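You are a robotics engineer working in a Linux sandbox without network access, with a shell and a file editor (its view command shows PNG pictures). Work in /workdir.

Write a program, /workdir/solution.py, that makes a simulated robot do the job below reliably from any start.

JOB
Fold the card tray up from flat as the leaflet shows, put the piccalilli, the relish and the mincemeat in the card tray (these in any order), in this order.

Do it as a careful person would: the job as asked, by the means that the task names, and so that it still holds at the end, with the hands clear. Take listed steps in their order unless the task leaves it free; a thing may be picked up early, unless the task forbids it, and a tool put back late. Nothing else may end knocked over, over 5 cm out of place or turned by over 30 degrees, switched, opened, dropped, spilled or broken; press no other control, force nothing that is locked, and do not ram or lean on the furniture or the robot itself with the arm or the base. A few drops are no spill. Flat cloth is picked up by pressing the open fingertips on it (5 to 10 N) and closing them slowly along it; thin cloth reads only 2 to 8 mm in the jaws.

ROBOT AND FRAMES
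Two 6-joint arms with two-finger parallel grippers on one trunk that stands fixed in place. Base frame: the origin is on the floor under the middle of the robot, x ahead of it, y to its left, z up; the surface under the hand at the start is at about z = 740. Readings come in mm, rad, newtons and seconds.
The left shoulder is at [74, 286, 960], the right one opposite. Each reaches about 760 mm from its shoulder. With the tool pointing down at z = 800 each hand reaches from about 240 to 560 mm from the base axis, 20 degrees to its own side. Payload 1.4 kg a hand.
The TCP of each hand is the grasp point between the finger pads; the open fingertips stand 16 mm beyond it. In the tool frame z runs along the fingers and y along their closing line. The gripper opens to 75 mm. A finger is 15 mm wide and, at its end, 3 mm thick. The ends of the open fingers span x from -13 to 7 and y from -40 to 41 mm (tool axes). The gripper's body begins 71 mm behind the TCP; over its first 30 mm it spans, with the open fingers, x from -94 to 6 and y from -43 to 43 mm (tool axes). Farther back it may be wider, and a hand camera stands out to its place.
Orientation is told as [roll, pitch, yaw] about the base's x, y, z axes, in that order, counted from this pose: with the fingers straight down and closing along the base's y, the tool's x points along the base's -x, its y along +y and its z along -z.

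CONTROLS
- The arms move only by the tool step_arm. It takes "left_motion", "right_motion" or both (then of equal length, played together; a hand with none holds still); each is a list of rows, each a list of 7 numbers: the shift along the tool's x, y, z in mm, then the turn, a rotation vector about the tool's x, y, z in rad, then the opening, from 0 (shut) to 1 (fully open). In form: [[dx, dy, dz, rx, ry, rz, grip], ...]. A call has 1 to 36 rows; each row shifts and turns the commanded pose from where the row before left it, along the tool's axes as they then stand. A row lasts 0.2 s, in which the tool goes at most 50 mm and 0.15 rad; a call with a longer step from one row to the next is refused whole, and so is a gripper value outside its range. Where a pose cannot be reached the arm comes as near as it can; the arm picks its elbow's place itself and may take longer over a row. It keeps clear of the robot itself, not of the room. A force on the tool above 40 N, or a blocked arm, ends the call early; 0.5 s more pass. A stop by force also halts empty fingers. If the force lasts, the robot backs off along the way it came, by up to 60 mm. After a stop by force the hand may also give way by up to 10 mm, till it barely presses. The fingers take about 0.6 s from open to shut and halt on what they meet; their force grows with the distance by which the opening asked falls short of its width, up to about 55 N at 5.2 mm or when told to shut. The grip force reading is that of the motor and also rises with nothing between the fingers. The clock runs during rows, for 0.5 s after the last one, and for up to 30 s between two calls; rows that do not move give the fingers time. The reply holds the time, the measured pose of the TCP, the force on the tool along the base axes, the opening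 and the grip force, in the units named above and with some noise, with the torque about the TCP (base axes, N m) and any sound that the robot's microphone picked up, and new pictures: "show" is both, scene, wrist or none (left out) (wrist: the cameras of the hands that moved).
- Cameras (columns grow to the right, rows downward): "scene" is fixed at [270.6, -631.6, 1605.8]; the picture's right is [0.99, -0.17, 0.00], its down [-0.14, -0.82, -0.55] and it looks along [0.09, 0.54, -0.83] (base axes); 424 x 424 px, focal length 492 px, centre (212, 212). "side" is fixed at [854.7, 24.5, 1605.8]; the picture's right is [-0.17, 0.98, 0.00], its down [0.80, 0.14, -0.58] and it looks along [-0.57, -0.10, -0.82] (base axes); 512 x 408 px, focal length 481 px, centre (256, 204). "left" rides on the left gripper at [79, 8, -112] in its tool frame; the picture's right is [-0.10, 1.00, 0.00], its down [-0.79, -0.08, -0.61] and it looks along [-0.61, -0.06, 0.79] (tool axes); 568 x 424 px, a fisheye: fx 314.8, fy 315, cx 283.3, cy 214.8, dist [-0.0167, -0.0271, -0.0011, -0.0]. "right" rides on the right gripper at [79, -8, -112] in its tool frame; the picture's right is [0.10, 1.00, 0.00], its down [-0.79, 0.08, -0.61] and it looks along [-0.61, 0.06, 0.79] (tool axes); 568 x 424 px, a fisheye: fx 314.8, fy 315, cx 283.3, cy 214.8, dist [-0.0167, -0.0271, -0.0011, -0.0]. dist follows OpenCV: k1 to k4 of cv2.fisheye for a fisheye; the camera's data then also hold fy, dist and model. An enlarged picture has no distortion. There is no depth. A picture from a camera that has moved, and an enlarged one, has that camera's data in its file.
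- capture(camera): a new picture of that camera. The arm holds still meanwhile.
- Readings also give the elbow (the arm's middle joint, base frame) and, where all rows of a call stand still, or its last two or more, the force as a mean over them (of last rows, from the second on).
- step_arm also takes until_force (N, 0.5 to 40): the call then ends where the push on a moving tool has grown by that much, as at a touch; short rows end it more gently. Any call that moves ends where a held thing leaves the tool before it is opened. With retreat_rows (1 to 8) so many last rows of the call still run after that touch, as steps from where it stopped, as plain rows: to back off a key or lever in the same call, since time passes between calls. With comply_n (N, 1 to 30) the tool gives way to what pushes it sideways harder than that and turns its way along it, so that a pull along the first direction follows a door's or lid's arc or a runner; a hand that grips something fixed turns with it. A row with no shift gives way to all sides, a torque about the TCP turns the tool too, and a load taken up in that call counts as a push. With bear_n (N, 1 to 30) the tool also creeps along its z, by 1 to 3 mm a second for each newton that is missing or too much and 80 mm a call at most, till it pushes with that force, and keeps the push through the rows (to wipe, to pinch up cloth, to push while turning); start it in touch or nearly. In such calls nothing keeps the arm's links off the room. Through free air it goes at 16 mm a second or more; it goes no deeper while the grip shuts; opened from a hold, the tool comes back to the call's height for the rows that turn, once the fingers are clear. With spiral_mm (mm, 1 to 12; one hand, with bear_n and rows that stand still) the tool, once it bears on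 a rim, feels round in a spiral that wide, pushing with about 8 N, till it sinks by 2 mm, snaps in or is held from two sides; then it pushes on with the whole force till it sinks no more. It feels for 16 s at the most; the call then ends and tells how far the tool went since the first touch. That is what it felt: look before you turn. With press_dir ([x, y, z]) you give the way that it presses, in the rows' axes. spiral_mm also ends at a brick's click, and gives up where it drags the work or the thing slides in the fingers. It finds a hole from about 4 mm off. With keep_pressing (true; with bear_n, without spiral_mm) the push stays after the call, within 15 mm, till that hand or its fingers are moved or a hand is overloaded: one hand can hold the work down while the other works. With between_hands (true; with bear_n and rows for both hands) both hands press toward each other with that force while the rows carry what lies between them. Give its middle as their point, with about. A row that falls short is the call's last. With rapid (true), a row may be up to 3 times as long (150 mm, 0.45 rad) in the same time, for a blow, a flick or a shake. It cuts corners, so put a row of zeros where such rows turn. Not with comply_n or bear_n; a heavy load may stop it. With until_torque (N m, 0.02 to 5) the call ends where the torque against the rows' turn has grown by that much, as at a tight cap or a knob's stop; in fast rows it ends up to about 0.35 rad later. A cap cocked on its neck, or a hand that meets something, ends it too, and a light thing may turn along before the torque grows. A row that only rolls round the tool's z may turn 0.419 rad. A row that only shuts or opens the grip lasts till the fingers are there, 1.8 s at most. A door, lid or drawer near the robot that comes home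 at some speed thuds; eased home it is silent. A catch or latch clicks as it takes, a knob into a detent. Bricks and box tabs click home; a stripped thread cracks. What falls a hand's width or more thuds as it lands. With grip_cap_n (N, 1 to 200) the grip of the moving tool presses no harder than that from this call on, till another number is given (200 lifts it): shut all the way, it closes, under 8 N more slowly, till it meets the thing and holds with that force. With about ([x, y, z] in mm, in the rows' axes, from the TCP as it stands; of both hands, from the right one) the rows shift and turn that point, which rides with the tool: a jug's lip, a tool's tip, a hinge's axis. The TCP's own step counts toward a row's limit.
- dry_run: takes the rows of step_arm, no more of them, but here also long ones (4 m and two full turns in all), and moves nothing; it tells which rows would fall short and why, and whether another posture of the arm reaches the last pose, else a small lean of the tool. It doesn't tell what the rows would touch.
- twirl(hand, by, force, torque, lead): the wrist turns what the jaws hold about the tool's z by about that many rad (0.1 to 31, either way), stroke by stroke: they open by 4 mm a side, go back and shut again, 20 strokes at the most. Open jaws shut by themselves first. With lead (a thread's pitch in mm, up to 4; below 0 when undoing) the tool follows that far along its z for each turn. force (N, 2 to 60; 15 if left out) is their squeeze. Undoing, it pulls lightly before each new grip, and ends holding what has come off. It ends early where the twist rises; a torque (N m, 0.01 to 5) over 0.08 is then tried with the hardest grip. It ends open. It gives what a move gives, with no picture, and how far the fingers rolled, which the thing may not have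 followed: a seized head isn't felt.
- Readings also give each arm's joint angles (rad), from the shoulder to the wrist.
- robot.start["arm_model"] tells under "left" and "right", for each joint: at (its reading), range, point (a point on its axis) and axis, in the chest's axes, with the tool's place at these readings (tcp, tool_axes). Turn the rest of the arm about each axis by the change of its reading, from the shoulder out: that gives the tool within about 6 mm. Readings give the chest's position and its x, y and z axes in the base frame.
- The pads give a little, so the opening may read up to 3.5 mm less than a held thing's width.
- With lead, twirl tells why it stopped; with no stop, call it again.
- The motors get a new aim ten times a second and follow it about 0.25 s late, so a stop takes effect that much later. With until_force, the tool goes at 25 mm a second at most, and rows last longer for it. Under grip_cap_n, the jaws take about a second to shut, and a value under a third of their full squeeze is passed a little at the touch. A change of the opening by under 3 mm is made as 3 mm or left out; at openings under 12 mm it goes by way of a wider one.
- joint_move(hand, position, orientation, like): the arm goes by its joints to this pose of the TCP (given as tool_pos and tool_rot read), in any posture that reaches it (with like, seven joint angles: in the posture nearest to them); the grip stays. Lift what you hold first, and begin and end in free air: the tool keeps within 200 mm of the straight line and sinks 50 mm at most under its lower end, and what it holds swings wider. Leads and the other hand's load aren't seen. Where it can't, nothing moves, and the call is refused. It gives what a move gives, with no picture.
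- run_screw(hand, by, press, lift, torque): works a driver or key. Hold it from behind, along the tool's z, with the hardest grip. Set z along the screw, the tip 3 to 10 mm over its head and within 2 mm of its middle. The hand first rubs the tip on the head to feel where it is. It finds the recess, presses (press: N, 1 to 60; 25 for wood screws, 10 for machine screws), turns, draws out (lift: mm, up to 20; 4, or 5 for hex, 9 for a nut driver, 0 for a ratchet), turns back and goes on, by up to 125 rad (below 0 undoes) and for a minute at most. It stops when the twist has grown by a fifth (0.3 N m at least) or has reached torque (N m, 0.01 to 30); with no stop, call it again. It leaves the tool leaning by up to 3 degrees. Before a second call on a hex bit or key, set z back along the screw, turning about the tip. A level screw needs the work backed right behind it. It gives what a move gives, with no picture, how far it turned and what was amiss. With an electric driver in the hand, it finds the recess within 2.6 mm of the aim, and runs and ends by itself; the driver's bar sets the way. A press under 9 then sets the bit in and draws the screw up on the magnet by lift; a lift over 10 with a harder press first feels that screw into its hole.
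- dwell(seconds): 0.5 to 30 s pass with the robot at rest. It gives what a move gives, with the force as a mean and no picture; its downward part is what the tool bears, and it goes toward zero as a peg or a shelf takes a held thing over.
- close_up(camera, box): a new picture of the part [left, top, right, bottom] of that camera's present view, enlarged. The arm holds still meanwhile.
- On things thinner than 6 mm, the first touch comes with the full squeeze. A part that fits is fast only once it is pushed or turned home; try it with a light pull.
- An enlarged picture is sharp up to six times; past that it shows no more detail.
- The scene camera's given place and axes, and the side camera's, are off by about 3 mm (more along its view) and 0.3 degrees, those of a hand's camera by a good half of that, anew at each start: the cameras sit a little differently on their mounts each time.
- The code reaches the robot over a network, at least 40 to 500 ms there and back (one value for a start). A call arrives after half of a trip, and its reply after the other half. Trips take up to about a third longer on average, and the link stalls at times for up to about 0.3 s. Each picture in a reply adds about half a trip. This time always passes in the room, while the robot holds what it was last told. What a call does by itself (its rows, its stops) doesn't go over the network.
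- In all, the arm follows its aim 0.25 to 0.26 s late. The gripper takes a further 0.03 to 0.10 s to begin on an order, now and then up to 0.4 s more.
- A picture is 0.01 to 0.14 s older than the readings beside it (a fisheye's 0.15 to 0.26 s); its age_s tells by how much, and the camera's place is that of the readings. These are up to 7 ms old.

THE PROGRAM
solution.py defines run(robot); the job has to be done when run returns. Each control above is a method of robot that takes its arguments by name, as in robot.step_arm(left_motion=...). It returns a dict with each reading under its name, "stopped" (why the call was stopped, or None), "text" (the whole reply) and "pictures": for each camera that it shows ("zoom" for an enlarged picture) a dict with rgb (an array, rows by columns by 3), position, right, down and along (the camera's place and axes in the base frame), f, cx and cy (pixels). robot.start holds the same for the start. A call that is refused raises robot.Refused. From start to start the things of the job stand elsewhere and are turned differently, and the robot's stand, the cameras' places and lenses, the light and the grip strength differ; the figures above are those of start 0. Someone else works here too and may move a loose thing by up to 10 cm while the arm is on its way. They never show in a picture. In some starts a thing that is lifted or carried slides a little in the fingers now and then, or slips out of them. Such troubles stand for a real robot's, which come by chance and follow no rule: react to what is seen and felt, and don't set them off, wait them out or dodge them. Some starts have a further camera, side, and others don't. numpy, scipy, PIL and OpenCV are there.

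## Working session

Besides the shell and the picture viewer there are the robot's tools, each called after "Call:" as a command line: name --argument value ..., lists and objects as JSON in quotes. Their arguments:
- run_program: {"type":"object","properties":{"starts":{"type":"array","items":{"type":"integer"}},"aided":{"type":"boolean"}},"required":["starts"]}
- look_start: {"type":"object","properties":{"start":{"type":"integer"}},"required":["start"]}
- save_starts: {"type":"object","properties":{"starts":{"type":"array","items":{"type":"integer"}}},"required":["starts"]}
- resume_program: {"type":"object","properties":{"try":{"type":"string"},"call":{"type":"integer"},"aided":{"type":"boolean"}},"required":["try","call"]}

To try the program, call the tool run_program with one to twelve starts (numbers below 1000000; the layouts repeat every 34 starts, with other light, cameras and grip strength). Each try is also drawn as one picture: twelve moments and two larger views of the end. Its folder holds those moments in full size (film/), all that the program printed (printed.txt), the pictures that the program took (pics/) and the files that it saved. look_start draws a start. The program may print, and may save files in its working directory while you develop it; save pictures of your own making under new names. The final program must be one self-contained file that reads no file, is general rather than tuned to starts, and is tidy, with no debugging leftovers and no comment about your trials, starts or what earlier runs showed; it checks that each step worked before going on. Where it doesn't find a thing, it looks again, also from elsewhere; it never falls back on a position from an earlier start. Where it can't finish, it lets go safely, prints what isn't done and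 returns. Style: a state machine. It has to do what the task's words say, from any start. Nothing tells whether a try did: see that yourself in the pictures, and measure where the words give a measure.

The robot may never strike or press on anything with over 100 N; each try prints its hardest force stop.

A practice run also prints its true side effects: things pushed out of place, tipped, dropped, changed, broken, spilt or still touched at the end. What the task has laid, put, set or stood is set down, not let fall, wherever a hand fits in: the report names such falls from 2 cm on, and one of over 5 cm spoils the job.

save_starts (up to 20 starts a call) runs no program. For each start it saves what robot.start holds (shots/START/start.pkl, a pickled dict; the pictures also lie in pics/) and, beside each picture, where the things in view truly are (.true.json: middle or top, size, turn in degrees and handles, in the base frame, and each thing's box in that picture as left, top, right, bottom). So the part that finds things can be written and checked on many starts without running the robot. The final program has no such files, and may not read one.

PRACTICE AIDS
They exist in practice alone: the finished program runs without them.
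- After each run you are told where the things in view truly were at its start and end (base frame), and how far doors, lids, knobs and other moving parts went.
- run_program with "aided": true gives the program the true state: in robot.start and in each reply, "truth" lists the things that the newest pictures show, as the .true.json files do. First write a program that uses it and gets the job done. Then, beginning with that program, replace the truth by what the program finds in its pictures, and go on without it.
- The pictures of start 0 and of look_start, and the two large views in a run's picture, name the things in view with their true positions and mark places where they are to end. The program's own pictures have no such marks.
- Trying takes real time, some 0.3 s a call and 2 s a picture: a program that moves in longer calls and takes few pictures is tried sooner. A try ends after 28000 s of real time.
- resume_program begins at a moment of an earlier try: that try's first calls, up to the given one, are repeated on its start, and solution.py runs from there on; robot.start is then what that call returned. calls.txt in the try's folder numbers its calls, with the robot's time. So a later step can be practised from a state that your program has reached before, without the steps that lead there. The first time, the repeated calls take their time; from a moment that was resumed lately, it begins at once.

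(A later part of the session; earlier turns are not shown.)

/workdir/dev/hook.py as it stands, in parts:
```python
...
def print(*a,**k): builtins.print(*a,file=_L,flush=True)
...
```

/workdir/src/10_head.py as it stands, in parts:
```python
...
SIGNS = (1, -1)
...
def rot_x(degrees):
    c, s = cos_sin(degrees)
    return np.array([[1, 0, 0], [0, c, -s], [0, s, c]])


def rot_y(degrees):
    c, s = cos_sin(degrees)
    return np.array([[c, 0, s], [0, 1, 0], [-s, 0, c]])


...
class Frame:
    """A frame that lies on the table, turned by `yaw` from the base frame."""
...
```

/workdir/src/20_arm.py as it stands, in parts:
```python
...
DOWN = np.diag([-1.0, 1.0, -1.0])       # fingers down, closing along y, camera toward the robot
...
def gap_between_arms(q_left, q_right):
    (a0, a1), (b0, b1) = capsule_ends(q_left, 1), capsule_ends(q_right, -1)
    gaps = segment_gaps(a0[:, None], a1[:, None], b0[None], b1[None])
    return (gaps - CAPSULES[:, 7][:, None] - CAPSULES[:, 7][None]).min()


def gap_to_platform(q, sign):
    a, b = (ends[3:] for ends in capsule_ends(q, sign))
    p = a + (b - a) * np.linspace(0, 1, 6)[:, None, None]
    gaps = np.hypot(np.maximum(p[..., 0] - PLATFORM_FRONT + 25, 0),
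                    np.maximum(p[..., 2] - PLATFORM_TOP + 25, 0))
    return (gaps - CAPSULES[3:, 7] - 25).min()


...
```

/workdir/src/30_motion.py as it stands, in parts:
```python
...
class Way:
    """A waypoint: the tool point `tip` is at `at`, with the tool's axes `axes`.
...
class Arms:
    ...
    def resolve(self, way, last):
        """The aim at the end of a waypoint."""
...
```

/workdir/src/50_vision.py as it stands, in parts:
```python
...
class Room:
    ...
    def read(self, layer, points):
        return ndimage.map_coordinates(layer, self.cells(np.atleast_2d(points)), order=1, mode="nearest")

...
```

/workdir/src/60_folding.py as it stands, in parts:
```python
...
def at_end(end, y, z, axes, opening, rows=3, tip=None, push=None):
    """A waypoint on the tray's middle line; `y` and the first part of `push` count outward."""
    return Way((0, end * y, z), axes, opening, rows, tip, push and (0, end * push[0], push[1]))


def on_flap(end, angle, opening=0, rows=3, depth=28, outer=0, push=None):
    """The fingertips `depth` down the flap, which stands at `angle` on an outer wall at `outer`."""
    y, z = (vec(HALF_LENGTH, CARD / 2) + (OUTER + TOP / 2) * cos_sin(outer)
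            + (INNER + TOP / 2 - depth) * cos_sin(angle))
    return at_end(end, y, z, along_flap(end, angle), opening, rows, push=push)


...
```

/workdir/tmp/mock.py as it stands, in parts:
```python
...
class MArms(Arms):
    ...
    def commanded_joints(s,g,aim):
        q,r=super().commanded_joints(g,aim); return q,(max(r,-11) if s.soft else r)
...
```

```bash
cd /workdir && cat dev/hook.py dev/x1.py tmp/dev.sh tmp/vlog.sh tmp/brief.sh; nproc; free -g
```

```text
# ======== dev hook
import pickle, builtins, base64, zlib, time, traceback
np.set_printoptions(precision=1,suppress=True,linewidth=200)
_L=open('log.txt','w')
def print(*a,**k): builtins.print(*a,file=_L,flush=True)
OPT=dict(truth_hinges=False,stop=None,resume=None,verbose=False,save_views=True,first=None)
class Spy:
    def __init__(s,r): s.r=r; s.n=0; s.truth={}; s.start=r.start; s.Refused=r.Refused; s.pics=[]; s.note(r.start); s.t=0
    def note(s,r):
        for x in r.get('truth') or []: s.truth[x['name']]=x
        s.t=r.get('t',0)
    def __getattr__(s,name):
        def call(**k):
            s.n+=1; r=getattr(s.r,name)(**k); s.note(r)
            x=[l[:110] for l in r['text'].split('\n') if l and not l.startswith(('stops so','t:','left_','right_','chest','left joints','right joints','stopped','picture','truth','left:','right:'))]
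            if r.get('stopped') or (x and name!='capture'): print('   #%d'%s.n,name,(r.get('stopped') or '')[:110],*x)
            return r
        return call
def true_tray(spy,ref=None):
    T=spy.truth
    if 'card tray' not in T: return None
    t=T['card tray']; ref=0 if ref is None else ref; yaw=(t['yaw']-90-ref+90)%180-90+ref; flip=abs((t['yaw']-90-yaw+180)%360-180)<90
    f={'front':'back','back':'front','left':'right','right':'left'} if flip else {}
    g=lambda n:T.get('card tray '+' '.join(f.get(w,w) for w in n.split()),{'now':np.nan})['now']
    return Tray([*t['centre'][:2],yaw,g('back wall'),g('front wall')]+[g(f'{e} {s} ear') for e in('left','right') for s in('back','front')]+[g(f'{e} {n}') for e in('left','right') for n in('outer wall','wall top','inner wall')])
def fmt(v):
    r=lambda a:' '.join('%.0f'%x for x in a)
    return f'{v[0]:.0f},{v[1]:.0f},{v[2]:.1f} W {r(v[3:5])} E {r(v[5:9])} L {r(v[9:12])} R {r(v[12:15])}'
_fit=fit_tray; _pic=Arms.picture; _move=Arms.move
def picture(self,sign):
    p=self.robot.capture(camera=HANDS[sign])['pictures'][HANDS[sign]]; v=View(p,self.joints(sign),self.calibration[sign])
    v.raw={k:(cv2.imencode('.png',x)[1] if k=='rgb' else x) for k,x in p.items()}; return v
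Arms.picture=picture
def raw(views): return [(v.raw,v.joints,v.calibration.sign,v.calibration.values.copy(),v.calibration.tip_lift) for v in views]
def fit_tray(views,expected,*a,**k):
    spy=JOB.arms.robot; t0=time.time(); tray,share=_fit(views,expected,*a,**k); T=true_tray(spy,tray.values[2])
    if OPT['save_views']: pickle.dump((raw(views),expected.values,None if T is None else T.values,tray.values),open('look%03d.pkl'%spy.n,'wb'))
    if T is None: print('   fit',fmt(tray.values),'%.2f'%share)
    else:
        e=tray.values-T.values; print('   true',fmt(T.values),'| err',e[:3],{i:round(x) for i,x in enumerate(e) if i>2 and abs(x)>(1.5 if i<5 else 7)},'%.2f'%share,'tilt',spy.truth['card tray']['tilt'])
        if OPT['truth_hinges']: tray=tray.but(slice(3,15),np.where(np.isnan(T.values[3:]),tray.values[3:],T.values[3:])); share=1
    return tray,share
def move(self,ways,*a,**k):
    _move(self,ways,*a,**k); v=OPT['verbose']
    if v and STATE in v:
        spy=self.robot; s='   #%d '%spy.n
        for g in ways:
            A=self.aim[g]; p=self.where(g); s+=f"{HANDS[g][0]} {p} e{p-self.frame.from_base(A.position+A.axes@A.tip)} F{self.force(g).round()} w{self.width(g)} g{self.grip_force(g):.0f} "
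        if spy.truth:
            spy.note(spy.r.capture(camera=HANDS[list(ways)[0]])); spy.n+=1; s+='\n        '+fmt(true_tray(spy,self.frame.yaw).values)+' t%d'%spy.truth['card tray']['tilt']
        print(s)
Arms.move=move
def snapshot(job):
    d=dict(job.__dict__); a=d.pop('arms'); A={k:v for k,v in a.__dict__.items() if k not in('robot','reply','surroundings')}
    if job.tuned: d['batches']=[]
    d['batches']=[(astuple(f),[(s.view.joints,s.view.calibration.sign,s.place,s.axes,s.weights) for s in S]) for f,S in d['batches']]
    d['tray']=job.tray and job.tray.values; d['home']=job.home and astuple(job.home); d['room']=job.room and {k:v.astype(np.float16) for k,v in job.room.__dict__.items()}
    A['frame']=astuple(A['frame']); A['calibration']={s:(c.values,c.tip_lift) for s,c in A['calibration'].items()}; A['aim']={s:dict(x.__dict__) for s,x in A['aim'].items()}
    return d,A
def restore(job,d,A):
    a=job.arms; a.__dict__.update(A); a.frame=Frame(*A['frame']); a.calibration={s:Calibration(s,*c) for s,c in A['calibration'].items()}; a.aim={s:Aim(**x) for s,x in A['aim'].items()}
    job.__dict__.update(d); job.tray=Tray(d['tray']); job.home=Frame(*d['home']); job.room=Room.__new__(Room); job.room.__dict__.update({k:v.astype(float) for k,v in d['room'].items()})
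    a.surroundings=job.room
    def view(q,s): v=View.__new__(View); v.joints=q; v.calibration=a.calibration[s]; return v
    job.batches=[(Frame(*f),[Sighting(view(q,s),*r) for q,s,*r in S]) for f,S in d['batches']]
def wrap(name):
    f=getattr(Job,name)
    def g(self,*a):
        global STATE
        spy=self.arms.robot; STATE=name
        if name not in('decide','look'):
            print('@%d t%.0f'%(spy.n,spy.t),name,*a)
            if self.room: open('state%03d.pkl'%spy.n,'wb').write(zlib.compress(pickle.dumps((spy.n,name,a,*snapshot(self)))))
            if OPT.get('once') and name in OPT['once'] and self.tries[(name,*a)]>1: return None
            if OPT['stop'] and (name,*a)[:len(OPT['stop'])]==OPT['stop']: return None
        r=f(self,*a)
        if name=='survey' and self.room: print('   blank',fmt(self.tray.values)[:16],'home',astuple(self.home),'jars',np.array(self.jars).round().tolist())
        if name=='tune':
            C=self.arms.calibration; fr,S=self.batches[-1]; T=true_tray(spy,self.tray.values[2])
            print('   res',np.array([norm(s.view.camera()[0]+200*s.view.camera()[1][:,2]-self.tray.frame.to_base(s.place+200*s.axes[:,2])) for s in S]),'lift',np.array([C[s].tip_lift for s in SIGNS]),'mount',[C[s].values[9:12] for s in SIGNS])
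        return r
    g.__name__=name; setattr(Job,name,g)
for _n in 'survey seek_jars look tune decide drag shift_tray pry_flap crease_flap raise_wall press_wall fold_ear crease_top roll_end press_end park load recover finish'.split():
    if hasattr(Job,_n): wrap(_n)
def run(robot):
    global JOB,STATE
    STATE=''; spy=Spy(robot)
    if OPT['resume']:
        n,name,a,d,A=pickle.loads(zlib.decompress(base64.b64decode(OPT['resume']))); spy.n=n
        spy.start=spy.dwell(seconds=.5); JOB=Job(spy); restore(JOB,d,A); nxt=OPT['first'] or (name,*a)
        JOB.survey=lambda:(getattr(JOB,nxt[0]),*nxt[1:])
    else: JOB=Job(spy)
    try: JOB.run()
    except Exception: print(traceback.format_exc()); raise
    print('end #%d t%.0f'%(spy.n,spy.t),'clicks',JOB.arms.clicks)
def hold_down(arms, sign, at, axes, force):
    arms.move({sign: [Way((*at, 110), axes, 0)]})
    spot = arms.land({sign: Way((*at, CARD), axes, 0)})[sign]
    arms.move({sign: [Way(spot, rows=2, force=(0, 0, -force))]})
    return spot
def crease_top(arms, end):
    def lifted(outer, angle):
        c, s = cos_sin(outer)
        return on_flap(end, angle, depth=30, outer=outer, push=(-3.5 * s, 3 * c))
    def rest(outer,angle,*a,**k): return on_flap(end, angle, *a, outer=outer, **{'depth':30,**k})
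    def outside(y, z, lean, opening, push=None,rows=3):
        return at_end(end, y, z, along_flap(end, 90 - lean), opening,rows, tip=pad(end, opening), push=push)
    def under(outer):
        c,s=cos_sin(outer); push=np.interp(outer,(45,90),(0,6))
        return outside(HALF_LENGTH+42*c+1.5*s,1.5+42*s-1.5*c,50,FULL,(-push*s,push*c))
    def hold(out,down=17,rows=3): return Way(spot,rows=rows,force=(0,end*out,-down))
    arms.move({end: [above(end, DOWN, 36)]})
    spot = hold_down(arms, -end, (-10, -end * 45), rot_x(18 * end) @ DOWN, 17)
    arms.move({end: [on_flap(end, 60, 36, depth=-30), on_flap(end, 60, 36, depth=30), on_flap(end, 60, rows=4, depth=30), wait()]})
    arms.move({end: [lifted(*a) for a in ((10, 70), (25, 85), (45, 95), (65, 105), (80, 115), (90, 120))] + [wait(8)],-end:[hold(0,rows=9),hold(2.5,rows=9)]})
    arms.move({end: [rest(70,110),rest(48,100),wait(3,36),wait(1),rest(48,100,36,depth=-25)],-end:[hold(0)]})
    arms.move({end: [outside(200, 90, 50, FULL), outside(185, 50, 50, FULL), outside(150, 21, 50, FULL)]})
    arms.move({end: [under(a) for a in(50,65,78,90)]+[wait()],-end:[hold(0),hold(4,rows=9)]})
    for z,L,w,F in ((42,48,50,(-6,-1)),(42,22,42,(-5,-3)),(39,0,35,(-4,-3)),(32,0,29,(-4,-3)),(26,0,22,(-4,-3)),(22,0,16,(-4,-2)),(21,0,12,(-3,-2)),(21,0,9,(-3,-2))):
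        arms.move({end:[outside(116.3,z,L,w,F),wait(1)]})
    JOB.arms.robot.r.close_up(camera='scene',box=[100,60,330,290])
    raise SystemExit
#!/bin/bash
# dev.sh "opt=..,opt=.." [statefile] [extra.py]
cd /workdir; cat src/*.py dev/hook.py > solution.py; echo "OPT.update($1)" >> solution.py
if [ -n "$2" ]; then echo "OPT['resume']='$(base64 -w0 $2)'" >> solution.py; fi
if [ -n "$3" ]; then cat $3 >> solution.py; fi
python3 -m py_compile solution.py
#!/bin/bash
cd /workdir; d=${1:-$(ls -d runs/*|tail -1)}; echo $d
sed 's/^        [0-9]*,\(-*[0-9]*\),[-0-9.]* W/      W/; s/the commanded pose is now.*//; s/(the readings.*//; s/ | err.*//' $d/log.txt | awk '/^      W/{printf " |%s",$0;next}{printf "\n%s",$0}' | sed 's/  */ /g; s/\. / /g; s/\.\]/]/g; s/-0 /0 /g; s/ t0//; s/ r \[[^|]*|/ |/' | cut -c1-${2:-160}; echo; grep -A12 Traceback $d/printed.txt|tail -3
#!/bin/bash
# brief.sh run  : one line per step
for d in /workdir/runs/$1*; do echo "== $(basename $d)"; grep -v '^   #[0-9]* [lr] \[' $d/log.txt | grep -v '^        ' | sed 's/ | err.*tilt/ t/; s/the commanded pose is now.*//; s/(the readings.*//; s/ t[0-9]* / /; s/step_arm stopped in//; s/-0 /0 /g' | awk '/^@/{printf "\n%s",$0;next}{printf " %s",$0}' | sed 's/   */ /g; s/ true / /; s/ t 0//' | cut -c1-${2:-170}; echo; done
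2
               total        used        free      shared  buff/cache   available
Mem:               3           0           3           0           0           3
Swap:              0           0           0
```

```bash
cd /workdir && cat src/50_vision.py
```

```text
# ------------------------------------------------------------------------ vision

def disc(radius):
    return cv2.getStructuringElement(cv2.MORPH_ELLIPSE, (2 * radius + 1, 2 * radius + 1))


def sample(image, pixels, outside=0.0):
    """Values of an image between its pixels; `pixels` has rows and columns of points."""
    pixels = np.asarray(pixels, np.float32) - 0.5
    return cv2.remap(image.astype(np.float32), pixels[..., 0], pixels[..., 1], cv2.INTER_LINEAR,
                     borderMode=cv2.BORDER_CONSTANT, borderValue=outside)


class View:
    """A picture of a hand's camera, sorted into green card, bare table and the robot's dark parts."""

    def __init__(self, picture, joints, calibration):
        self.joints, self.calibration = joints, calibration
        self.focal, self.centre = vec(picture["f"], picture["fy"]), vec(picture["cx"], picture["cy"])
        self.distortion = np.r_[np.asarray(picture["dist"], float)[::-1], 1.0]
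        rgb = picture["rgb"].astype(np.float32)
        self.contrast, self.blue = rgb[..., 1] - rgb[..., 0], rgb[..., 2] + 4
        smooth = cv2.GaussianBlur(rgb, (0, 0), 0.8) + 4
        green, pale = np.log(smooth[..., 1] / smooth[..., 0]), np.log(smooth[..., 2] / smooth[..., 1])
        red, light = pale - 1.3 * green, smooth.mean(2)
        woody = (red < 0.03) & (pale < -0.25) & (green < -0.08)
        woody &= light >= (np.median(light[woody]) if woody.any() else 0)
        red, pale, light = (a - np.median(a[woody]) if woody.any() else a for a in (red, pale, np.log(light)))
        self.card = green > 0.12
        self.table = (abs(red) < 0.11) & (pale > -0.25) & (pale < 0.12) & (light > -1.2)
        dark = ((light < -1.2) | ((light < -0.6) & (pale > 0.15))) & ~self.card
        self.hidden = cv2.dilate(cv2.morphologyEx(dark.astype(np.uint8), cv2.MORPH_OPEN, disc(3)), disc(2)) > 0
        self.evidence = np.where(self.card, 1, np.where(self.hidden, 0, -1)).astype(np.float32)

    def camera(self):
        return self.calibration.camera(self.joints)

    def project(self, points, camera=None):
        place, axes = camera or self.camera()
        p = (points - place) @ axes
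        radius = np.hypot(p[..., 0], p[..., 1]) + 1e-9
        angle = np.minimum(np.arctan2(radius, p[..., 2]), 1.3)
        scale = angle * np.polyval(self.distortion, angle**2) / radius
        return self.centre + self.focal * p[..., :2] * scale[..., None]

    def silhouette(self, tray, camera):
        mask = np.zeros(self.card.shape, np.uint8)
        polygons = tray.polygons(camera[0])
        corners = np.round((self.project(np.vstack(polygons), camera) - 0.5) * 16).astype(np.int32)
        for polygon in np.split(corners, np.cumsum([len(p) for p in polygons])[:-1]):
            cv2.fillPoly(mask, [polygon], 1, shift=4)
        return mask

    def find_edges(self, tray, camera, reach):
        """Where the tray's silhouette is seen: its edge samples, their pixels and the normals there."""
        points, normals = tray.edges(camera[0])
        pixels = self.project(points, camera)
        ahead = self.project(points + np.cross(normals, tray.panels()[EDGE_PANELS, 3]), camera) - pixels
        out = np.c_[ahead[:, 1], -ahead[:, 0]] / (norm(ahead)[:, None] + 1e-9)
        out *= np.sign(((self.project(points + normals, camera) - pixels) * out).sum(1))[:, None]
        steps = np.arange(-reach - 3, reach + 3.01, 0.5)
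        lines = pixels[:, None] + steps[None, :, None] * out[:, None]
        mask = cv2.morphologyEx(self.silhouette(tray, camera), cv2.MORPH_CLOSE, disc(2))
        near = sample(mask, pixels[:, None] + vec(-3, 2.5, 5)[None, :, None] * out[:, None])
        on_rim = (near[:, 0] > 0.9) & (near[:, 1:].max(1) < 0.1)
        contrast, evidence = sample(self.contrast, lines), sample(self.evidence, lines)
        fall = (contrast[:, 4:-8] - contrast[:, 8:-4]) * ((evidence[:, :-12] > 0.9) & (evidence[:, 12:] < -0.9))
        rows, best = np.arange(len(fall)), np.clip(fall.argmax(1), 1, fall.shape[1] - 2)
        before, peak, after = (fall[rows, best + k] for k in (-1, 0, 1))
        offset = steps[6 + best] + 0.5 * np.clip(0.5 * (before - after) / (before - 2 * peak + after - 1e-6), -1, 1)
        found = on_rim & (peak > 3) & (before > 0) & (after > 0)
        return np.flatnonzero(found), (pixels + offset[:, None] * out)[found], out[found]


def nudged(camera, change):
    return camera[0] + change[:3], from_rotvec(change[3:]) @ camera[1]


def fit_edges(views, tray, tray_spread, camera_spread, reaches):
    """Fit the tray's numbers and the cameras' poses, each within its spread, to the silhouettes.

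    Gives the tray, the cameras, the fit's Jacobian and the misfits in pixels.
    """
    free = np.flatnonzero(tray_spread)
    spread = np.r_[tray_spread[free], np.tile(camera_spread, len(views))]
    cameras = [view.camera() for view in views]

    def unpack(x):
        changes = x[len(free):].reshape(-1, 6)
        return tray.but(free, tray.values[free] + x[:len(free)]), list(map(nudged, cameras, changes))

    def misfits(x):
        now, poses = unpack(x)
        return np.concatenate([((view.project(now.edges(pose[0])[0][index], pose) - pixels) * out).sum(1)
                               for view, pose, (index, pixels, out) in zip(views, poses, edges)])

    def residuals(x, soft):
        e = misfits(x)
        return np.r_[np.sign(e) * soft * np.sqrt(np.log1p((e / soft)**2)), x / spread]

    x = np.zeros(len(spread))
    for reach in reaches:
        now, poses = unpack(x)
        edges = [view.find_edges(now, pose, reach) for view, pose in zip(views, poses)]
        fit = least_squares(residuals, x, x_scale=spread, args=(max(0.7, reach / 5),), max_nfev=8)
        x = fit.x
    return (*unpack(x), fit.jac, misfits(x))


def table_grid(xs, ys, height):
    x, y = np.meshgrid(xs, ys, indexing="ij")
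    return np.stack([x, y, np.full_like(x, TABLE + height, float)], -1)


def blank_template(yaw, cell):
    """+1 on the flat blank and -1 in a band round it, with the blank's middle in the centre."""
    half = int(260 / cell)
    mask = np.zeros((2 * half + 1, 2 * half + 1), np.uint8)
    for polygon in Tray.flat(Frame(yaw=yaw)).polygons(vec(0, 0, 2 * TABLE)):
        cv2.fillPoly(mask, [np.round(polygon[:, 1::-1] / cell + half).astype(np.int32)], 1)
    return 2 * mask.astype(np.float32) - cv2.dilate(mask, disc(int(24 / cell)))


def match_blank(view, yaws, cell=6.0):
    """The share of the blank that is seen, and its frame, where it best matches the view."""
    xs, ys = np.arange(-60, 1000, cell), np.arange(-800, 800, cell)
    evidence = sample(view.evidence, view.project(table_grid(xs, ys, CARD)))
    matches = []
    for yaw in yaws:
        template = blank_template(yaw, cell)
        _, score, _, (j, i) = cv2.minMaxLoc(cv2.matchTemplate(evidence, template, cv2.TM_CCORR))
        half = len(template) // 2
        matches.append((score / abs(template).sum(), Frame(xs[i + half], ys[j + half], yaw)))
    return max(matches, key=lambda match: match[0])


@dataclass
class Sighting:
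    """A camera's pose in the frame of the flat blank, and the weights of its errors."""
    view: View
    place: np.ndarray
    axes: np.ndarray
    weights: np.ndarray


def sight_blank(view, frame):
    """Measure the camera's pose from the outline of the flat blank; None if too little shows."""
    spread = vec(40, 40, 40, 0.12, 0.12, 0.12)
    _, [(place, axes)], jac, misfits = fit_edges([view], Tray.flat(frame), np.zeros(15), spread, (20, 12, 6, 3, 3))
    if len(misfits) < 55 or np.median(abs(misfits)) > 0.6:
        return None
    covariance = np.linalg.inv(jac.T @ jac) + np.diag(vec(0.7, 0.7, 0.7, 0.0025, 0.0025, 0.0025)**2)
    weights = np.linalg.inv(np.linalg.cholesky(covariance))
    return Sighting(view, frame.from_base(place), frame.axes.T @ axes, weights)


def calibrate(calibrations, batches):
    """Fit both arms' errors to batches [(frame of the blank, sightings)]; gives the fitted frames."""
    spread = np.tile(Calibration.SPREAD, 2)

    def apply(x):
        for sign, values in zip(SIGNS, x[:30].reshape(2, 15)):
            calibrations[sign].values = values.copy()
        return [Frame(*pose) for pose in x[30:].reshape(-1, 3)]

    def residuals(x):
        errors = []
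        for frame, (_, sightings) in zip(apply(x), batches):
            for seen in sightings:
                place, axes = seen.view.camera()
                turn = to_rotvec(axes @ (frame.axes @ seen.axes).T)
                errors.append(seen.weights @ np.r_[place - frame.to_base(seen.place), turn])
        return np.concatenate(errors + [x[:30] / spread])

    start = np.concatenate([calibrations[s].values for s in SIGNS] + [(f.x, f.y, f.yaw) for f, _ in batches])
    scale = np.r_[spread, np.tile((10, 10, 2), len(batches))]
    return apply(least_squares(residuals, start, x_scale=scale, loss="soft_l1", f_scale=2.5, max_nfev=30).x)


def find_blank(views):
    """The flat blank's frame and the sightings of it, from views that may be badly calibrated."""
    share, frame = max((match_blank(view, np.arange(-90, 90, 6)) for view in views), key=lambda m: m[0])
    if share < 0.5:
        return None, []
    sightings = []
    for view in views:
        share, own = match_blank(view, frame.yaw + np.arange(-12, 13, 3))
        if share > 0.35 and norm(own.origin - frame.origin) < 110:
            sightings.append(sight_blank(view, own))
    return frame, [seen for seen in sightings if seen]


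# The states that an end goes through: flat, flap up by either hinge, creased, half rolled, rolled.
CHAIN_STATES = ((0, 0, 0), (0, 0, 30), (0, 0, 62), (0, 55, 0), (45, 0, 62), (45, 45, 23), (75, 60, 60), (90, 85, 94))


def fit_tray(views, expected):
    """The tray that explains the views best, and the share of its silhouette that is seen as card.

    What the silhouettes do not tell stays as expected.
    """
    cameras = [view.camera() for view in views]

    def masks(tray):
        return [view.silhouette(tray, camera) for view, camera in zip(views, cameras)]

    def score(tray):
        seen = sum(cv2.mean(view.evidence, mask)[0] * cv2.countNonZero(mask) for view, mask in zip(views, masks(tray)))
        return seen / len(views) - abs(tray.values - expected.values)[3:].sum()

    def climb(tray, moves, scales):
        best = score(tray)
        for scale in scales:
            for move in moves * 2:
                for step in (scale * move, -scale * move):
                    while (better := score(Tray(tray.values + step))) > best:
                        tray, best = Tray(tray.values + step), better
        return tray

    unit = np.eye(15)
    shifts = [unit[0], unit[1], 0.4 * unit[2]]
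    bends = [2 * unit[k] for k in range(3, 15)]
    bends += [2 * (unit[a] - unit[b]) for chain in CHAIN.values() for a, b in itertools.combinations(chain, 2)]
    choices = ([(index, range(0, 91, 15)) for index in (*WALL.values(), *EAR.values())]
               + [(chain, CHAIN_STATES) for chain in CHAIN.values()])
    tray = climb(expected, shifts, (24, 8, 3))
    for scales in ((6, 3), (1.5,)):
        for index, values in choices:
            tray = max([tray] + [tray.but(index, value) for value in values], key=score)
        tray = climb(tray, shifts + bends, scales)
    spread = vec(8, 8, 3, *[8] * 12)
    tray = fit_edges(views, tray, spread, vec(1, 1, 1, 0.004, 0.004, 0.004), (6, 3))[0]
    inside = np.concatenate([view.evidence[mask > 0] for view, mask in zip(views, masks(tray))])
    return tray, (inside > 0).sum() / max(1, (inside != 0).sum())


def find_lids(view, xs, ys, floor=0.0):
    """The round white labels on jars that stand on `floor`: rows of x, y and contrast."""
    grid = table_grid(xs, ys, floor + JAR_HEIGHT)
    pixels = view.project(grid)
    blue = cv2.GaussianBlur(sample(np.log(view.blue), pixels), (0, 0), 0.7)
    usable = sample(~view.hidden & ~view.card, pixels) > 0.9
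    cell = xs[1] - xs[0]

    def at(image, radius, angle):
        shift = np.float32([[1, 0, 0], [0, 1, 0]])
        shift[:, 2] = -radius / cell * cos_sin(angle)[::-1]
        return cv2.warpAffine(image, shift, image.shape[::-1], borderMode=cv2.BORDER_REPLICATE)

    steps = np.sort([at(blue, LABEL_RADIUS - 3, a) - at(blue, LABEL_RADIUS + 2.5, a) for a in range(0, 360, 22)], 0)
    score = np.where(cv2.blur(usable.astype(np.float32), (15, 15)) > 0.7, steps[1:5].mean(0), 0)
    peaks = np.argwhere((score > 0.12) & (score == ndimage.maximum_filter(score, int(30 / cell))))
    return [(*centre_of_label(view, grid[i, j]), score[i, j]) for i, j in peaks]


def centre_of_label(view, guess):
    """The middle of a lid's label, from its rim all round."""
    rays = np.array([[*cos_sin(a), 0] for a in range(0, 360, 12)])
    radii = LABEL_RADIUS + np.arange(-5, 5.01, 0.5)
    blue = sample(view.blue, view.project(guess + rays[:, None] * radii[None, :, None]))
    rim = radii[2 + (blue[:, :-4] - blue[:, 4:]).argmax(1)]
    fit = least_squares(lambda x: rays[:, :2] @ x[:2] + x[2] - rim, vec(0, 0, LABEL_RADIUS), loss="soft_l1")
    return guess[:2] + fit.x[:2]


def find_jars(views, xs, ys, floor=0.0):
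    """Places of jars, the surest first, each with the sum of its contrasts in the views."""
    lids = np.array([lid for view in views for lid in find_lids(view, xs, ys, floor)]).reshape(-1, 3)
    jars = []
    while len(lids):
        near = norm(lids[:, None, :2] - lids[None, :, :2]) < 14
        best = (near @ lids[:, 2]).argmax()
        group = lids[near[best]]
        jars.append((np.average(group[:, :2], 0, group[:, 2]), group[:, 2].sum()))
        lids = lids[norm(lids[:, :2] - jars[-1][0]) > 40]
    return jars


class Room:
    """Where the table is bare, and how high whatever stands behind that may be."""
    CELL = 4.0
    XS, YS = np.arange(100, 860, CELL), np.arange(-720, 720, CELL)

    def __init__(self, views, blank, jars):
        grid = table_grid(self.XS, self.YS, 0)
        bare = np.zeros(grid.shape[:2], np.uint8)
        for view in views:
            seen = (sample(view.table, view.project(grid)) > 0.5).astype(np.uint8)
            bare |= cv2.morphologyEx(seen, cv2.MORPH_OPEN, disc(2))
        for polygon in Tray.flat(blank).polygons(vec(0, 0, 2 * TABLE)):
            cv2.fillPoly(bare, [np.round(self.cells(polygon)[::-1].T).astype(np.int32)], 1)
        for jar in jars:
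            bare[norm(grid[..., :2] - jar) < JAR_RADIUS + 8] = 1
        bare = ndimage.binary_fill_holes(cv2.morphologyEx(bare, cv2.MORPH_CLOSE, disc(6)))
        parts = ndimage.label(ndimage.binary_opening(bare, disc(5)))[0]
        bare = parts == parts[tuple(np.round(self.cells(blank.origin)).astype(int))]
        self.inset = self.CELL * (ndimage.distance_transform_edt(bare) - ndimage.distance_transform_edt(~bare))
        behind = ~bare & np.maximum.accumulate(bare, 0)
        self.gap = self.CELL * ndimage.distance_transform_edt(~behind)
        self.height = np.minimum(350, 2.2 * self.CELL * np.cumsum(behind, 0))

    def cells(self, points):
        points = np.asarray(points, float)
        return np.array([points[..., 0] - self.XS[0], points[..., 1] - self.YS[0]]) / self.CELL

    def read(self, layer, points):
        return ndimage.map_coordinates(layer, self.cells(np.atleast_2d(points)), order=1, mode="nearest")

    def support(self, points):
        """How far the points lie within the bare table."""
        return self.read(self.inset, points)

    def clearance(self, points):
        """About how far the points are from what stands behind the bare table."""
        points = np.atleast_2d(points)
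        above = points[:, 2] - TABLE - self.read(self.height, points)
        return self.read(self.gap, points) + 0.4 * above
```

```bash
cd /workdir && sed -i "s/d=dict(job.__dict__); a=d.pop('arms');/d=dict(job.__dict__); d.pop('survey',None); a=d.pop('arms');/" dev/hook.py && tmp/dev.sh "truth_hinges=True,verbose=('crease_top',)" runs/076_start2/state273.pkl dev/x1.py; ls runs | tail -8; tmp/brief.sh 076_start2
```

```text
074_start33
074_start5
075_start2
076_start16
076_start19
076_start2
076_start30
077_start2
== 076_start2

@0 survey blank 432,-51,4.3 W 0 home (392, -10, -11) jars [[445.0, 313.0], [315.0, -362.0], [494.0, -388.0]]
@15 park 1
@22 park 2
@29 park 0 433,-54,4.0 W 0 0 E 0 0 0 0 L 0 0 0 R 0 0 0 0
@42 drag 391,-15,-6.0 W 0 0 E 0 0 0 0 L 0 0 0 R 0 0 0 0
@55 drag 393,-13,-8.0 W 0 0 E 0 0 0 0 L 0 0 0 R 0 0 0 0
@68 drag 395,-13,-9.0 W 0 0 E 0 0 0 0 L 0 0 0 R 0 0 0 0
@81 tune 395,-13,-9.0 W 0 0 E 0 0 0 0 L 0 0 0 R 0 0 0 0 res [1.9 2.3 0.8 0.8 1.3 1.7 1.6 0.6 0.8 1. 1.8 1.3] lift [0.2 1.3] mount [array([ 1. , 0.6, -2.2]), array([ 0.9, 
@103 pry_flap 1 395,-13,-9.0 W 0 0 E 0 0 0 0 L 0 2 32 R 0 0 0 0
@114 crease_flap 1 392,-21,-10.0 W 0 0 E 0 0 0 0 L 0 0 53 R 0 0 0 0
@122 pry_flap -1 392,-21,-10.0 W 0 0 E 0 0 0 0 L 0 0 53 R 0 1 37 0
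@133 crease_flap -1 392,-11,-10.0 W 0 0 E 0 0 0 0 L 0 0 53 R 0 0 53 0
@141 raise_wall -1 401,-14,-10.0 W 1 64 E 0 0 0 0 L 0 2 53 R 0 0 53 0
@153 press_wall -1 408,-14,-10.0 W 1 85 E 0 -8 0 -8 L 0 2 53 R 0 0 53 0
@163 raise_wall 1 390,-16,-11.0 W 66 85 E 0 -5 0 -5 L 0 1 53 R 0 0 53 0
@175 press_wall 1 389,-16,-11.0 W 85 85 E -7 -5 -7 -5 L 0 1 53 R 0 0 53 0
@185 fold_ear 1 1 391,-15,-8.0 W 82 84 E 83 -5 -7 -5 L 0 1 53 R 0 0 53 0
@207 fold_ear 1 -1 391,-14,-8.0 W 82 85 E 83 91 -7 -5 L 0 1 53 R 0 0 53 0
@229 fold_ear -1 1 390,-15,-10.0 W 82 85 E 83 91 86 -5 L 0 1 53 R 0 0 53 0
@251 fold_ear -1 -1 388,-15,-10.0 W 82 85 E 83 91 86 89 L 0 1 53 R 0 0 52 0
@273 crease_top 1 387,-20,-10.0 W 82 85 E 83 91 86 89 L 22 3 53 R 0 0 52 0
@303 roll_end 1 #322 row 5 (left hand): the held thing left the tool; #333 row 3 (left hand): the held thing left the tool; 387,-21,-10.0 W 80 81 E 83 90 86 89 L 46 2 40 
@350 roll_end 1 Not done: the tray is not folded and locked end #350 clicks 0
```

Call:
resume_program --try "076_start2" --call 273 --aided true

```text
start 2: the program ran to its end; ended at 854 s after 88 calls; force stops 0; side effects: none; picture: runs/078_start2/film.png
truly, at the start (base frame, mm): card tray middle [433.0, -54.0, 741.0], turned 94.0 degrees; piccalilli middle [446.0, 307.0, 775.0], turned -116.0 degrees; card tray inside top [429.0, -54.0, 743.0], turned 94.0 degrees; relish middle [494.0, -391.0, 775.0], turned -99.0 degrees; mincemeat middle [315.0, -364.0, 775.0], turned -59.0 degrees; card tray right back ear middle [345.0, 75.0, 741.0], turned to -0.0 degrees (shut 90.0, open 0.0); card tray back wall middle [353.0, -60.0, 741.0], turned to -0.0 degrees (shut 90.0, open 0.0); card tray right outer wall middle [424.0, 83.0, 741.0], turned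 to 0.0 degrees (shut 90.0, open 0.0); card tray right wall top middle [422.0, 110.0, 741.0], turned to -0.0 degrees (shut 90.0, open 0.0); card tray right inner wall middle [420.0, 137.0, 741.0], turned to -0.0 degrees (shut 90.0, open 0.0); card tray left back ear middle [363.0, -194.0, 741.0], turned to 0.0 degrees (shut 90.0, open 0.0); card tray left inner wall middle [446.0, -245.0, 741.0], turned to -0.0 degrees (shut 90.0, open 0.0); card tray right front ear middle [503.0, 85.0, 741.0], turned to 0.0 degrees (shut 90.0, open 0.0); card tray left wall top middle [445.0, -219.0, 741.0], turned to -0.0 degrees (shut 90.0, open 0.0); card tray left outer wall middle [443.0, -191.0, 741.0], turned to 0.0 degrees (shut 90.0, open 0.0); card tray front wall middle [514.0, -49.0, 741.0], turned to -0.0 degrees (shut 90.0, open 0.0)
truly, at the end (base frame, mm): card tray middle [389.0, -45.0, 741.0], turned 80.0 degrees; piccalilli middle [465.0, 381.0, 775.0], turned -147.0 degrees; card tray inside top [385.0, -45.0, 743.0], turned 80.0 degrees; relish middle [525.0, -393.0, 775.0], turned -69.0 degrees; mincemeat middle [318.0, -421.0, 775.0], turned -60.0 degrees; card tray left back ear middle [336.0, -148.0, 766.0], turned to 88.9 degrees (shut 90.0, open 0.0); card tray back wall middle [331.0, -35.0, 766.0], turned to 85.2 degrees (shut 90.0, open 0.0); card tray left front ear middle [404.0, -161.0, 767.0], turned to 85.9 degrees (shut 90.0, open 0.0); card tray front wall middle [448.0, -56.0, 765.0], turned to 82.2 degrees (shut 90.0, open 0.0); card tray left outer wall middle [365.0, -181.0, 742.0], turned to 0.1 degrees (shut 90.0, open 0.0); card tray right inner wall middle [416.0, 107.0, 799.0], turned to 53.5 degrees (shut 90.0, open 0.0); card tray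 right front ear middle [443.0, 60.0, 767.0], turned to 83.1 degrees (shut 90.0, open 0.0); card tray left wall top middle [360.0, -208.0, 742.0], turned to 0.4 degrees (shut 90.0, open 0.0); card tray left inner wall middle [357.0, -225.0, 761.0], turned to 52.5 degrees (shut 90.0, open 0.0); card tray right back ear middle [374.0, 68.0, 766.0], turned to 91.0 degrees (shut 90.0, open 0.0); card tray right wall top middle [415.0, 106.0, 774.0], turned to 2.5 degrees (shut 90.0, open 0.0)
truly, parts that move: card tray right back ear turns from 90 (shut) to 0 (open) degrees: -0 at the start, -0 to 91 on the way, 91 at the end; card tray back wall turns from 90 (shut) to 0 (open) degrees: -0 at the start, -0 to 85.3 on the way, 85.2 at the end; card tray right outer wall turns from 90 (shut) to 0 (open) degrees: 0 at the start, 0 to 76.5 on the way, 38.2 at the end; card tray right wall top turns from 90 (shut) to 0 (open) degrees: -0 at the start, -0 to 4.8 on the way, 2.5 at the end; card tray right inner wall turns from 90 (shut) to 0 (open) degrees: -0 at the start, -0 to 70.4 on the way, 53.5 at the end; card tray left back ear turns from 90 (shut) to 0 (open) degrees: 0 at the start, 0 to 88.9 on the way, 88.9 at the end; card tray left inner wall turns from 90 (shut) to 0 (open) degrees: -0 at the start, -0 to 52.5 on the way, 52.5 at the end; card tray right front ear turns from 90 (shut) to 0 (open) degrees: 0 at the start, 0 to 86.7 on the way, 83.1 at the end
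```

```bash
cd /workdir && tmp/vlog.sh runs/078_start2 200 | head -60
```

```text
runs/078_start2

@274 t719 crease_top 1
 #275 l [ 2.2 223.7 140.9] e[2.2 3.7 0.9] F[-4 1 -1] w36.0 g0 | W 82 nan E 83 91 86 89 L 0 1 53 R 0 0 52
 #277 | W 82 85 E 83 91 86 89 L 0 1 53 R 0 0 52
 #279 | W 82 85 E 83 91 86 89 L 0 1 53 R 0 0 52
 #281 | W 82 85 E 83 91 86 89 L 0 1 53 R 0 0 52
 #283 l [ 0.6 177.7 19.4] e[0.6 3.2 1 ] F[-2 0 -0] w2.0 g53 | W 82 85 E 83 91 86 89 L 0 3 57 R 0 0 52
 #285 step_arm left hand out of reach, approached as far as the arm can: row 16 (row 16: the arm would meet the other arm; sh
crease_top: a move fell short
@286 t744 recover
 #288 step_arm right hand out of reach, approached as far as the arm can: row 1 (row 1: the arm would meet the other arm; sho
recover: a move fell short
@289 t750 recover
 #291 step_arm right hand out of reach, approached as far as the arm can: row 1 (row 1: the arm would meet the other arm; sho
recover: a move fell short
@292 t754 recover
 #294 step_arm right hand out of reach, approached as far as the arm can: row 1 (row 1: the arm would meet the other arm; sho
recover: a move fell short
@295 t758 recover
 #297 step_arm stopped in row 5 (left hand): the arm was blocked (arm near the other arm); 
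recover: stopped in row 5 (left hand): the arm was blocked (arm near the other arm); 
@298 t764 recover
 #300 step_arm stopped in row 2 (right hand): the arm was blocked (arm near the other arm); 
recover: stopped in row 2 (right hand): the arm was blocked (arm near the other arm); 
@301 t768 recover
 #303 step_arm stopped in row 2 (left hand): the arm was blocked (arm near the other arm); 
recover: stopped in row 2 (left hand): the arm was blocked (arm near the other arm); 
@304 t772 recover
 #306 step_arm stopped in row 2 (right hand): the arm was blocked (arm near the other arm); 
recover: stopped in row 2 (right hand): the arm was blocked (arm near the other arm); 
@307 t776 recover
 #309 step_arm stopped in row 2 (left hand): the arm was blocked (arm near the other arm); 
recover: stopped in row 2 (left hand): the arm was blocked (arm near the other arm); 
@310 t781 recover
 #312 step_arm stopped in row 2 (left hand): the arm was blocked (arm near the other arm); 
recover: stopped in row 2 (left hand): the arm was blocked (arm near the other arm); 
@313 t785 recover
 #315 step_arm stopped in row 2 (left hand): the arm was blocked (arm near the other arm); 
recover: stopped in row 2 (left hand): the arm was blocked (arm near the other arm); 
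@316 t790 recover
 #318 step_arm stopped in row 2 (left hand): the arm was blocked (arm near the other arm); 
recover: stopped in row 2 (left hand): the arm was blocked (arm near the other arm); 
@319 t794 recover
 #321 step_arm stopped in row 2 (left hand): the arm was blocked (arm near the other arm); 
recover: stopped in row 2 (left hand): the arm was blocked (arm near the other arm); 
@322 t798 recover
 #324 step_arm stopped in row 2 (left hand): the arm was blocked (arm near the other arm); 
recover: stopped in row 2 (left hand): the arm was blocked (arm near the other arm); 
@325 t803 recover
 #327 step_arm stopped in row 2 (left hand): the arm was blocked (arm near the other arm); 
recover: stopped in row 2 (left hand): the arm was blocked (arm near the other arm); 
@328 t807 recover
 #330 step_arm stopped in row 2 (left hand): the arm was blocked (arm near the other arm); 
recover: stopped in row 2 (left hand): the arm was blocked (arm near the other arm); 
@331 t811 recover
 #333 step_arm right hand out of reach, approached as far as the arm can: row 1 (row 1: the arm would meet the other arm; sho
recover: a move fell short
@334 t816 recover
 #336 step_arm right hand out of reach, approached as far as the arm can: row 1 (row 1: the arm would meet the other arm; sho
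```

```bash
cd /workdir; cat tmp/mock.py; python3 tmp/mock.py 392,-10,-11; for r in 060 061 062 063 064; do echo == $r; grep -o 'inner wall turns[^;]*' runs/${r}*/*.txt | head -3; done; ls runs/078_start2 | head -20
```

```text
import sys; sys.path[:0]=['/workdir','/workdir/tmp']
import solution
from solution import *
np.set_printoptions(precision=1,suppress=True,linewidth=200)
class Mock:
    class Refused(Exception): pass
    def __init__(s):
        s.pose={g:(vec(350,g*230,900),DOWN) for g in SIGNS}; s.start=s.reply(); s.calls=0
    def reply(s):
        r={'stopped':None,'text':''}
        for g in SIGNS:
            h=HANDS[g]; p,R=s.pose[g]
            r.update({h+'_tool_pos':p,h+'_tool_rot':Rotation.from_matrix(R@DOWN).as_euler('xyz'),h+'_width':2.,h+'_grip_force':0,h+'_wrist_force':vec(0,0,0),h+'_wrist_torque':vec(0,0,0)})
        return r
    def step_arm(s,**k):
        s.calls+=1
        for g in SIGNS:
            p,R=s.pose[g]
            for r in k.get(HANDS[g]+'_motion',[]): p=p+R@r[:3]; R=R@from_rotvec(r[3:6])
            s.pose[g]=p,R
        return s.reply()
    def dwell(s,seconds): return s.reply()
class MArms(Arms):
    def __init__(s):
        super().__init__(Mock()); s.reset()
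    def reset(s): s.m=dict(L=99,R=99,plat=99,gap=999); s.balls=[]; s.why={}
    def force(s,g): return vec(0,0,-20)
    def where(s,g,tip=None):
        a=s.aim[g]; p=s.frame.from_base(a.position+a.axes@a.tip); p[2]=max(p[2],0); return p
    def commanded_joints(s,g,aim):
        q,r=super().commanded_joints(g,aim); return q,(max(r,-11) if s.soft else r)
    soft=False
    def move(s,ways,carrying=False):
        s.soft=True; plan={g:s.interpolate(g,w) for g,w in ways.items()}; s.soft=False
        n=max(map(len,plan.values()))
        for i in range(0,n,2):
            A={g:(plan[g][min(i,len(plan[g])-1)] if g in plan else s.aim[g]) for g in SIGNS}; Q={}
            for g in SIGNS:
                q,r=s.commanded_joints(g,A[g]); Q[g]=q; k='L' if g>0 else 'R'
                if r<s.m[k]:
                    s.m[k]=r; d=np.minimum(q-JOINT_LOW,JOINT_HIGH-q); s.why[k]='J%d'%(d.argmin()+1) if abs(200*d.min()-r)<1e-6 else 'far'
                s.m['plat']=min(s.m['plat'],gap_to_platform(q,g))
                c,rad=hand_balls(A[g].position,A[g].axes,A[g].opening); s.balls.append(np.c_[s.frame.from_base(c),rad])
            s.m['gap']=min(s.m['gap'],gap_between_arms(Q[1],Q[-1]))
        for g in plan: s.aim[g]=plan[g][-1]
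def steps(f):
    T=Tray.flat(f); W=T.but([3,4],85)
    S={}
    for e in SIGNS: S['pry%+d'%e]=lambda a,e=e:pry_flap(a,e); S['crease%+d'%e]=lambda a,e=e:crease_flap(a,e)
    S['front1']=lambda a:raise_wall(a,T,-1,f); S['back2']=lambda a:raise_wall(a,T.but(4,85),1,f)
    S['back1']=lambda a:raise_wall(a,T,1,f); S['front2']=lambda a:raise_wall(a,T.but(3,85),-1,f)
    for s in SIGNS: S['press%+d'%s]=lambda a,s=s:press_wall(a,s)
    for e in SIGNS:
        for s in SIGNS: S['ear%+d%+d'%(e,s)]=lambda a,e=e,s=s:fold_ear(a,W,e,s)
    for e in SIGNS:
        S['top%+d'%e]=lambda a,e=e:crease_top(a,e); S['roll%+d'%e]=lambda a,e=e:roll_end(a,e); S['end%+d'%e]=lambda a,e=e:press_end(a,e)
    S['shift']=lambda a:shift_tray(a,W,f)
    return S
def evaluate(f,only=None):
    out={}
    for n,fn in steps(f).items():
        if only and not n.startswith(only): continue
        a=MArms(); a.frame=f; a.move({g:[above(g)] for g in SIGNS}); a.reset(); fn(a); out[n]=(dict(a.m),dict(a.why),np.vstack(a.balls))
    return out
if __name__=='__main__':
    F=[Frame(*eval(x)) for x in sys.argv[1:]]; E=[evaluate(f) for f in F]
    for n in E[0]:
        print(n.ljust(9),' | '.join(' '.join((f"{k}{m[k]:.0f}"+why.get(k,'')) for k in m if m[k]<(55 if k=='gap' else 22)).ljust(30) for m,why,_ in (e[n] for e in E)))
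== 060
== 061
== 062
== 063
== 064
calls.txt
film
film.png
log.txt
pics
printed.txt
solution.py
state274.pkl
state286.pkl
state289.pkl
state292.pkl
state295.pkl
state298.pkl
state301.pkl
state304.pkl
state307.pkl
state310.pkl
state313.pkl
state316.pkl
state319.pklTraceback (most recent call last):
  File "/workdir/tmp/mock.py", line 66, in <module>
    F=[Frame(*eval(x)) for x in sys.argv[1:]]; E=[evaluate(f) for f in F]
                                                  ~~~~~~~~^^^
  File "/workdir/tmp/mock.py", line 63, in evaluate
    a=MArms(); a.frame=f; a.move({g:[above(g)] for g in SIGNS}); a.reset(); fn(a); out[n]=(dict(a.m),dict(a.why),np.vstack(a.balls))
                                                                            ~~^^^
  File "/workdir/tmp/mock.py", line 54, in <lambda>
    for s in SIGNS: S['ear%+d%+d'%(e,s)]=lambda a,e=e,s=s:fold_ear(a,W,e,s)
                                                          ~~~~~~~~^^^^^^^^^
  File "/workdir/solution.py", line 1129, in fold_ear
    arms.move({end: [above(end)], -end: release})
    ~~~~~~~~~^^^^^^^^^^^^^^^^^^^^^^^^^^^^^^^^^^^^
  File "/workdir/tmp/mock.py", line 34, in move
    s.soft=True; plan={g:s.interpolate(g,w) for g,w in ways.items()}; s.soft=False
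                         ~~~~~~~~~~~~~^^^^^
  File "/workdir/solution.py", line 389, in interpolate
    end = self.resolve(way, last)
  File "/workdir/solution.py", line 345, in resolve
    tip = last.tip if way.keep else TIP if way.tip is None else way.tip
                      ^^^^^^^^
AttributeError: 'numpy.float64' object has no attribute 'keep'
```

```bash
cd /workdir && cat > tmp/g1.py <<'E'
from mock import *
f=Frame(392,-10,-11)
def gap(end,wk,hd):
    a=MArms(); a.frame=f
    Q={}
    R=[]
    for g,w in ((end,wk),(-end,hd)):
        q,r=a.commanded_joints(g,a.resolve(w,a.aim[g])); Q[g]=q; R.append(round(min(r,gap_to_platform(q,g))))
    return round(gap_between_arms(Q[1],Q[-1])),R
for end in SIGNS:
  print('end',end)
  for y,lean,tw in ((-45,18,0),(-45,24,0),(-45,18,-15),(-45,18,15),(-20,30,0),(0,35,0),(30,45,0),(-143,0,0)):
    hd=Way((-10,end*y,3),rot_x(lean*end)@rot_y(tw)@DOWN,0,force=(0,0,-17))
    print((y,lean,tw),[gap(end,on_flap(end,a,depth=30,outer=o),hd)[0] for o,a in((65,90),(65,100),(90,90),(90,105),(90,120))],gap(end,at_end(end,110,20,DOWN,9),hd))
E
cd tmp && python3 g1.py
```

```text
(no output)
```

```bash
cd /workdir && cat tmp/log.txt; rm -f tmp/log.txt; python3 - <<'E'
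import re
s=open('tmp/mock.py').read()
s=s.replace("import solution\nfrom solution import *","import glob,os\nfor _f in sorted(glob.glob('/workdir/src/*.py'))+os.environ.get('X','').split(): exec(compile(open(_f).read(),_f,'exec'))")
open('tmp/mock.py','w').write(s)
E
```

```text
end 1
(-45, 18, 0) [112, 88, 90, 45, -12] (91, [134, 99])
(-45, 24, 0) [133, 109, 111, 67, 8] (105, [134, 94])
(-45, 18, -15) [112, 94, 90, 65, 29] (101, [134, 54])
(-45, 18, 15) [111, 86, 90, 48, -6] (84, [134, 146])
(-20, 30, 0) [126, 106, 105, 65, 6] (96, [134, 93])
(0, 35, 0) [121, 102, 101, 65, 6] (90, [134, 93])
(30, 45, 0) [122, 101, 102, 71, 16] (85, [134, 92])
(-143, 0, 0) [153, 123, 131, 79, 22] (130, [134, 100])
end -1
(-45, 18, 0) [120, 79, 98, 38, -17] (84, [120, 140])
(-45, 24, 0) [139, 101, 119, 59, 4] (100, [120, 142])
(-45, 18, -15) [131, 95, 109, 55, 5] (98, [120, 90])
(-45, 18, 15) [108, 68, 84, 26, -29] (80, [120, 110])
(-20, 30, 0) [129, 95, 113, 54, -2] (89, [120, 138])
(0, 35, 0) [123, 91, 108, 51, -7] (81, [120, 135])
(30, 45, 0) [120, 95, 106, 57, -3] (74, [120, 130])
(-143, 0, 0) [163, 123, 140, 81, 26] (131, [120, 154])
```

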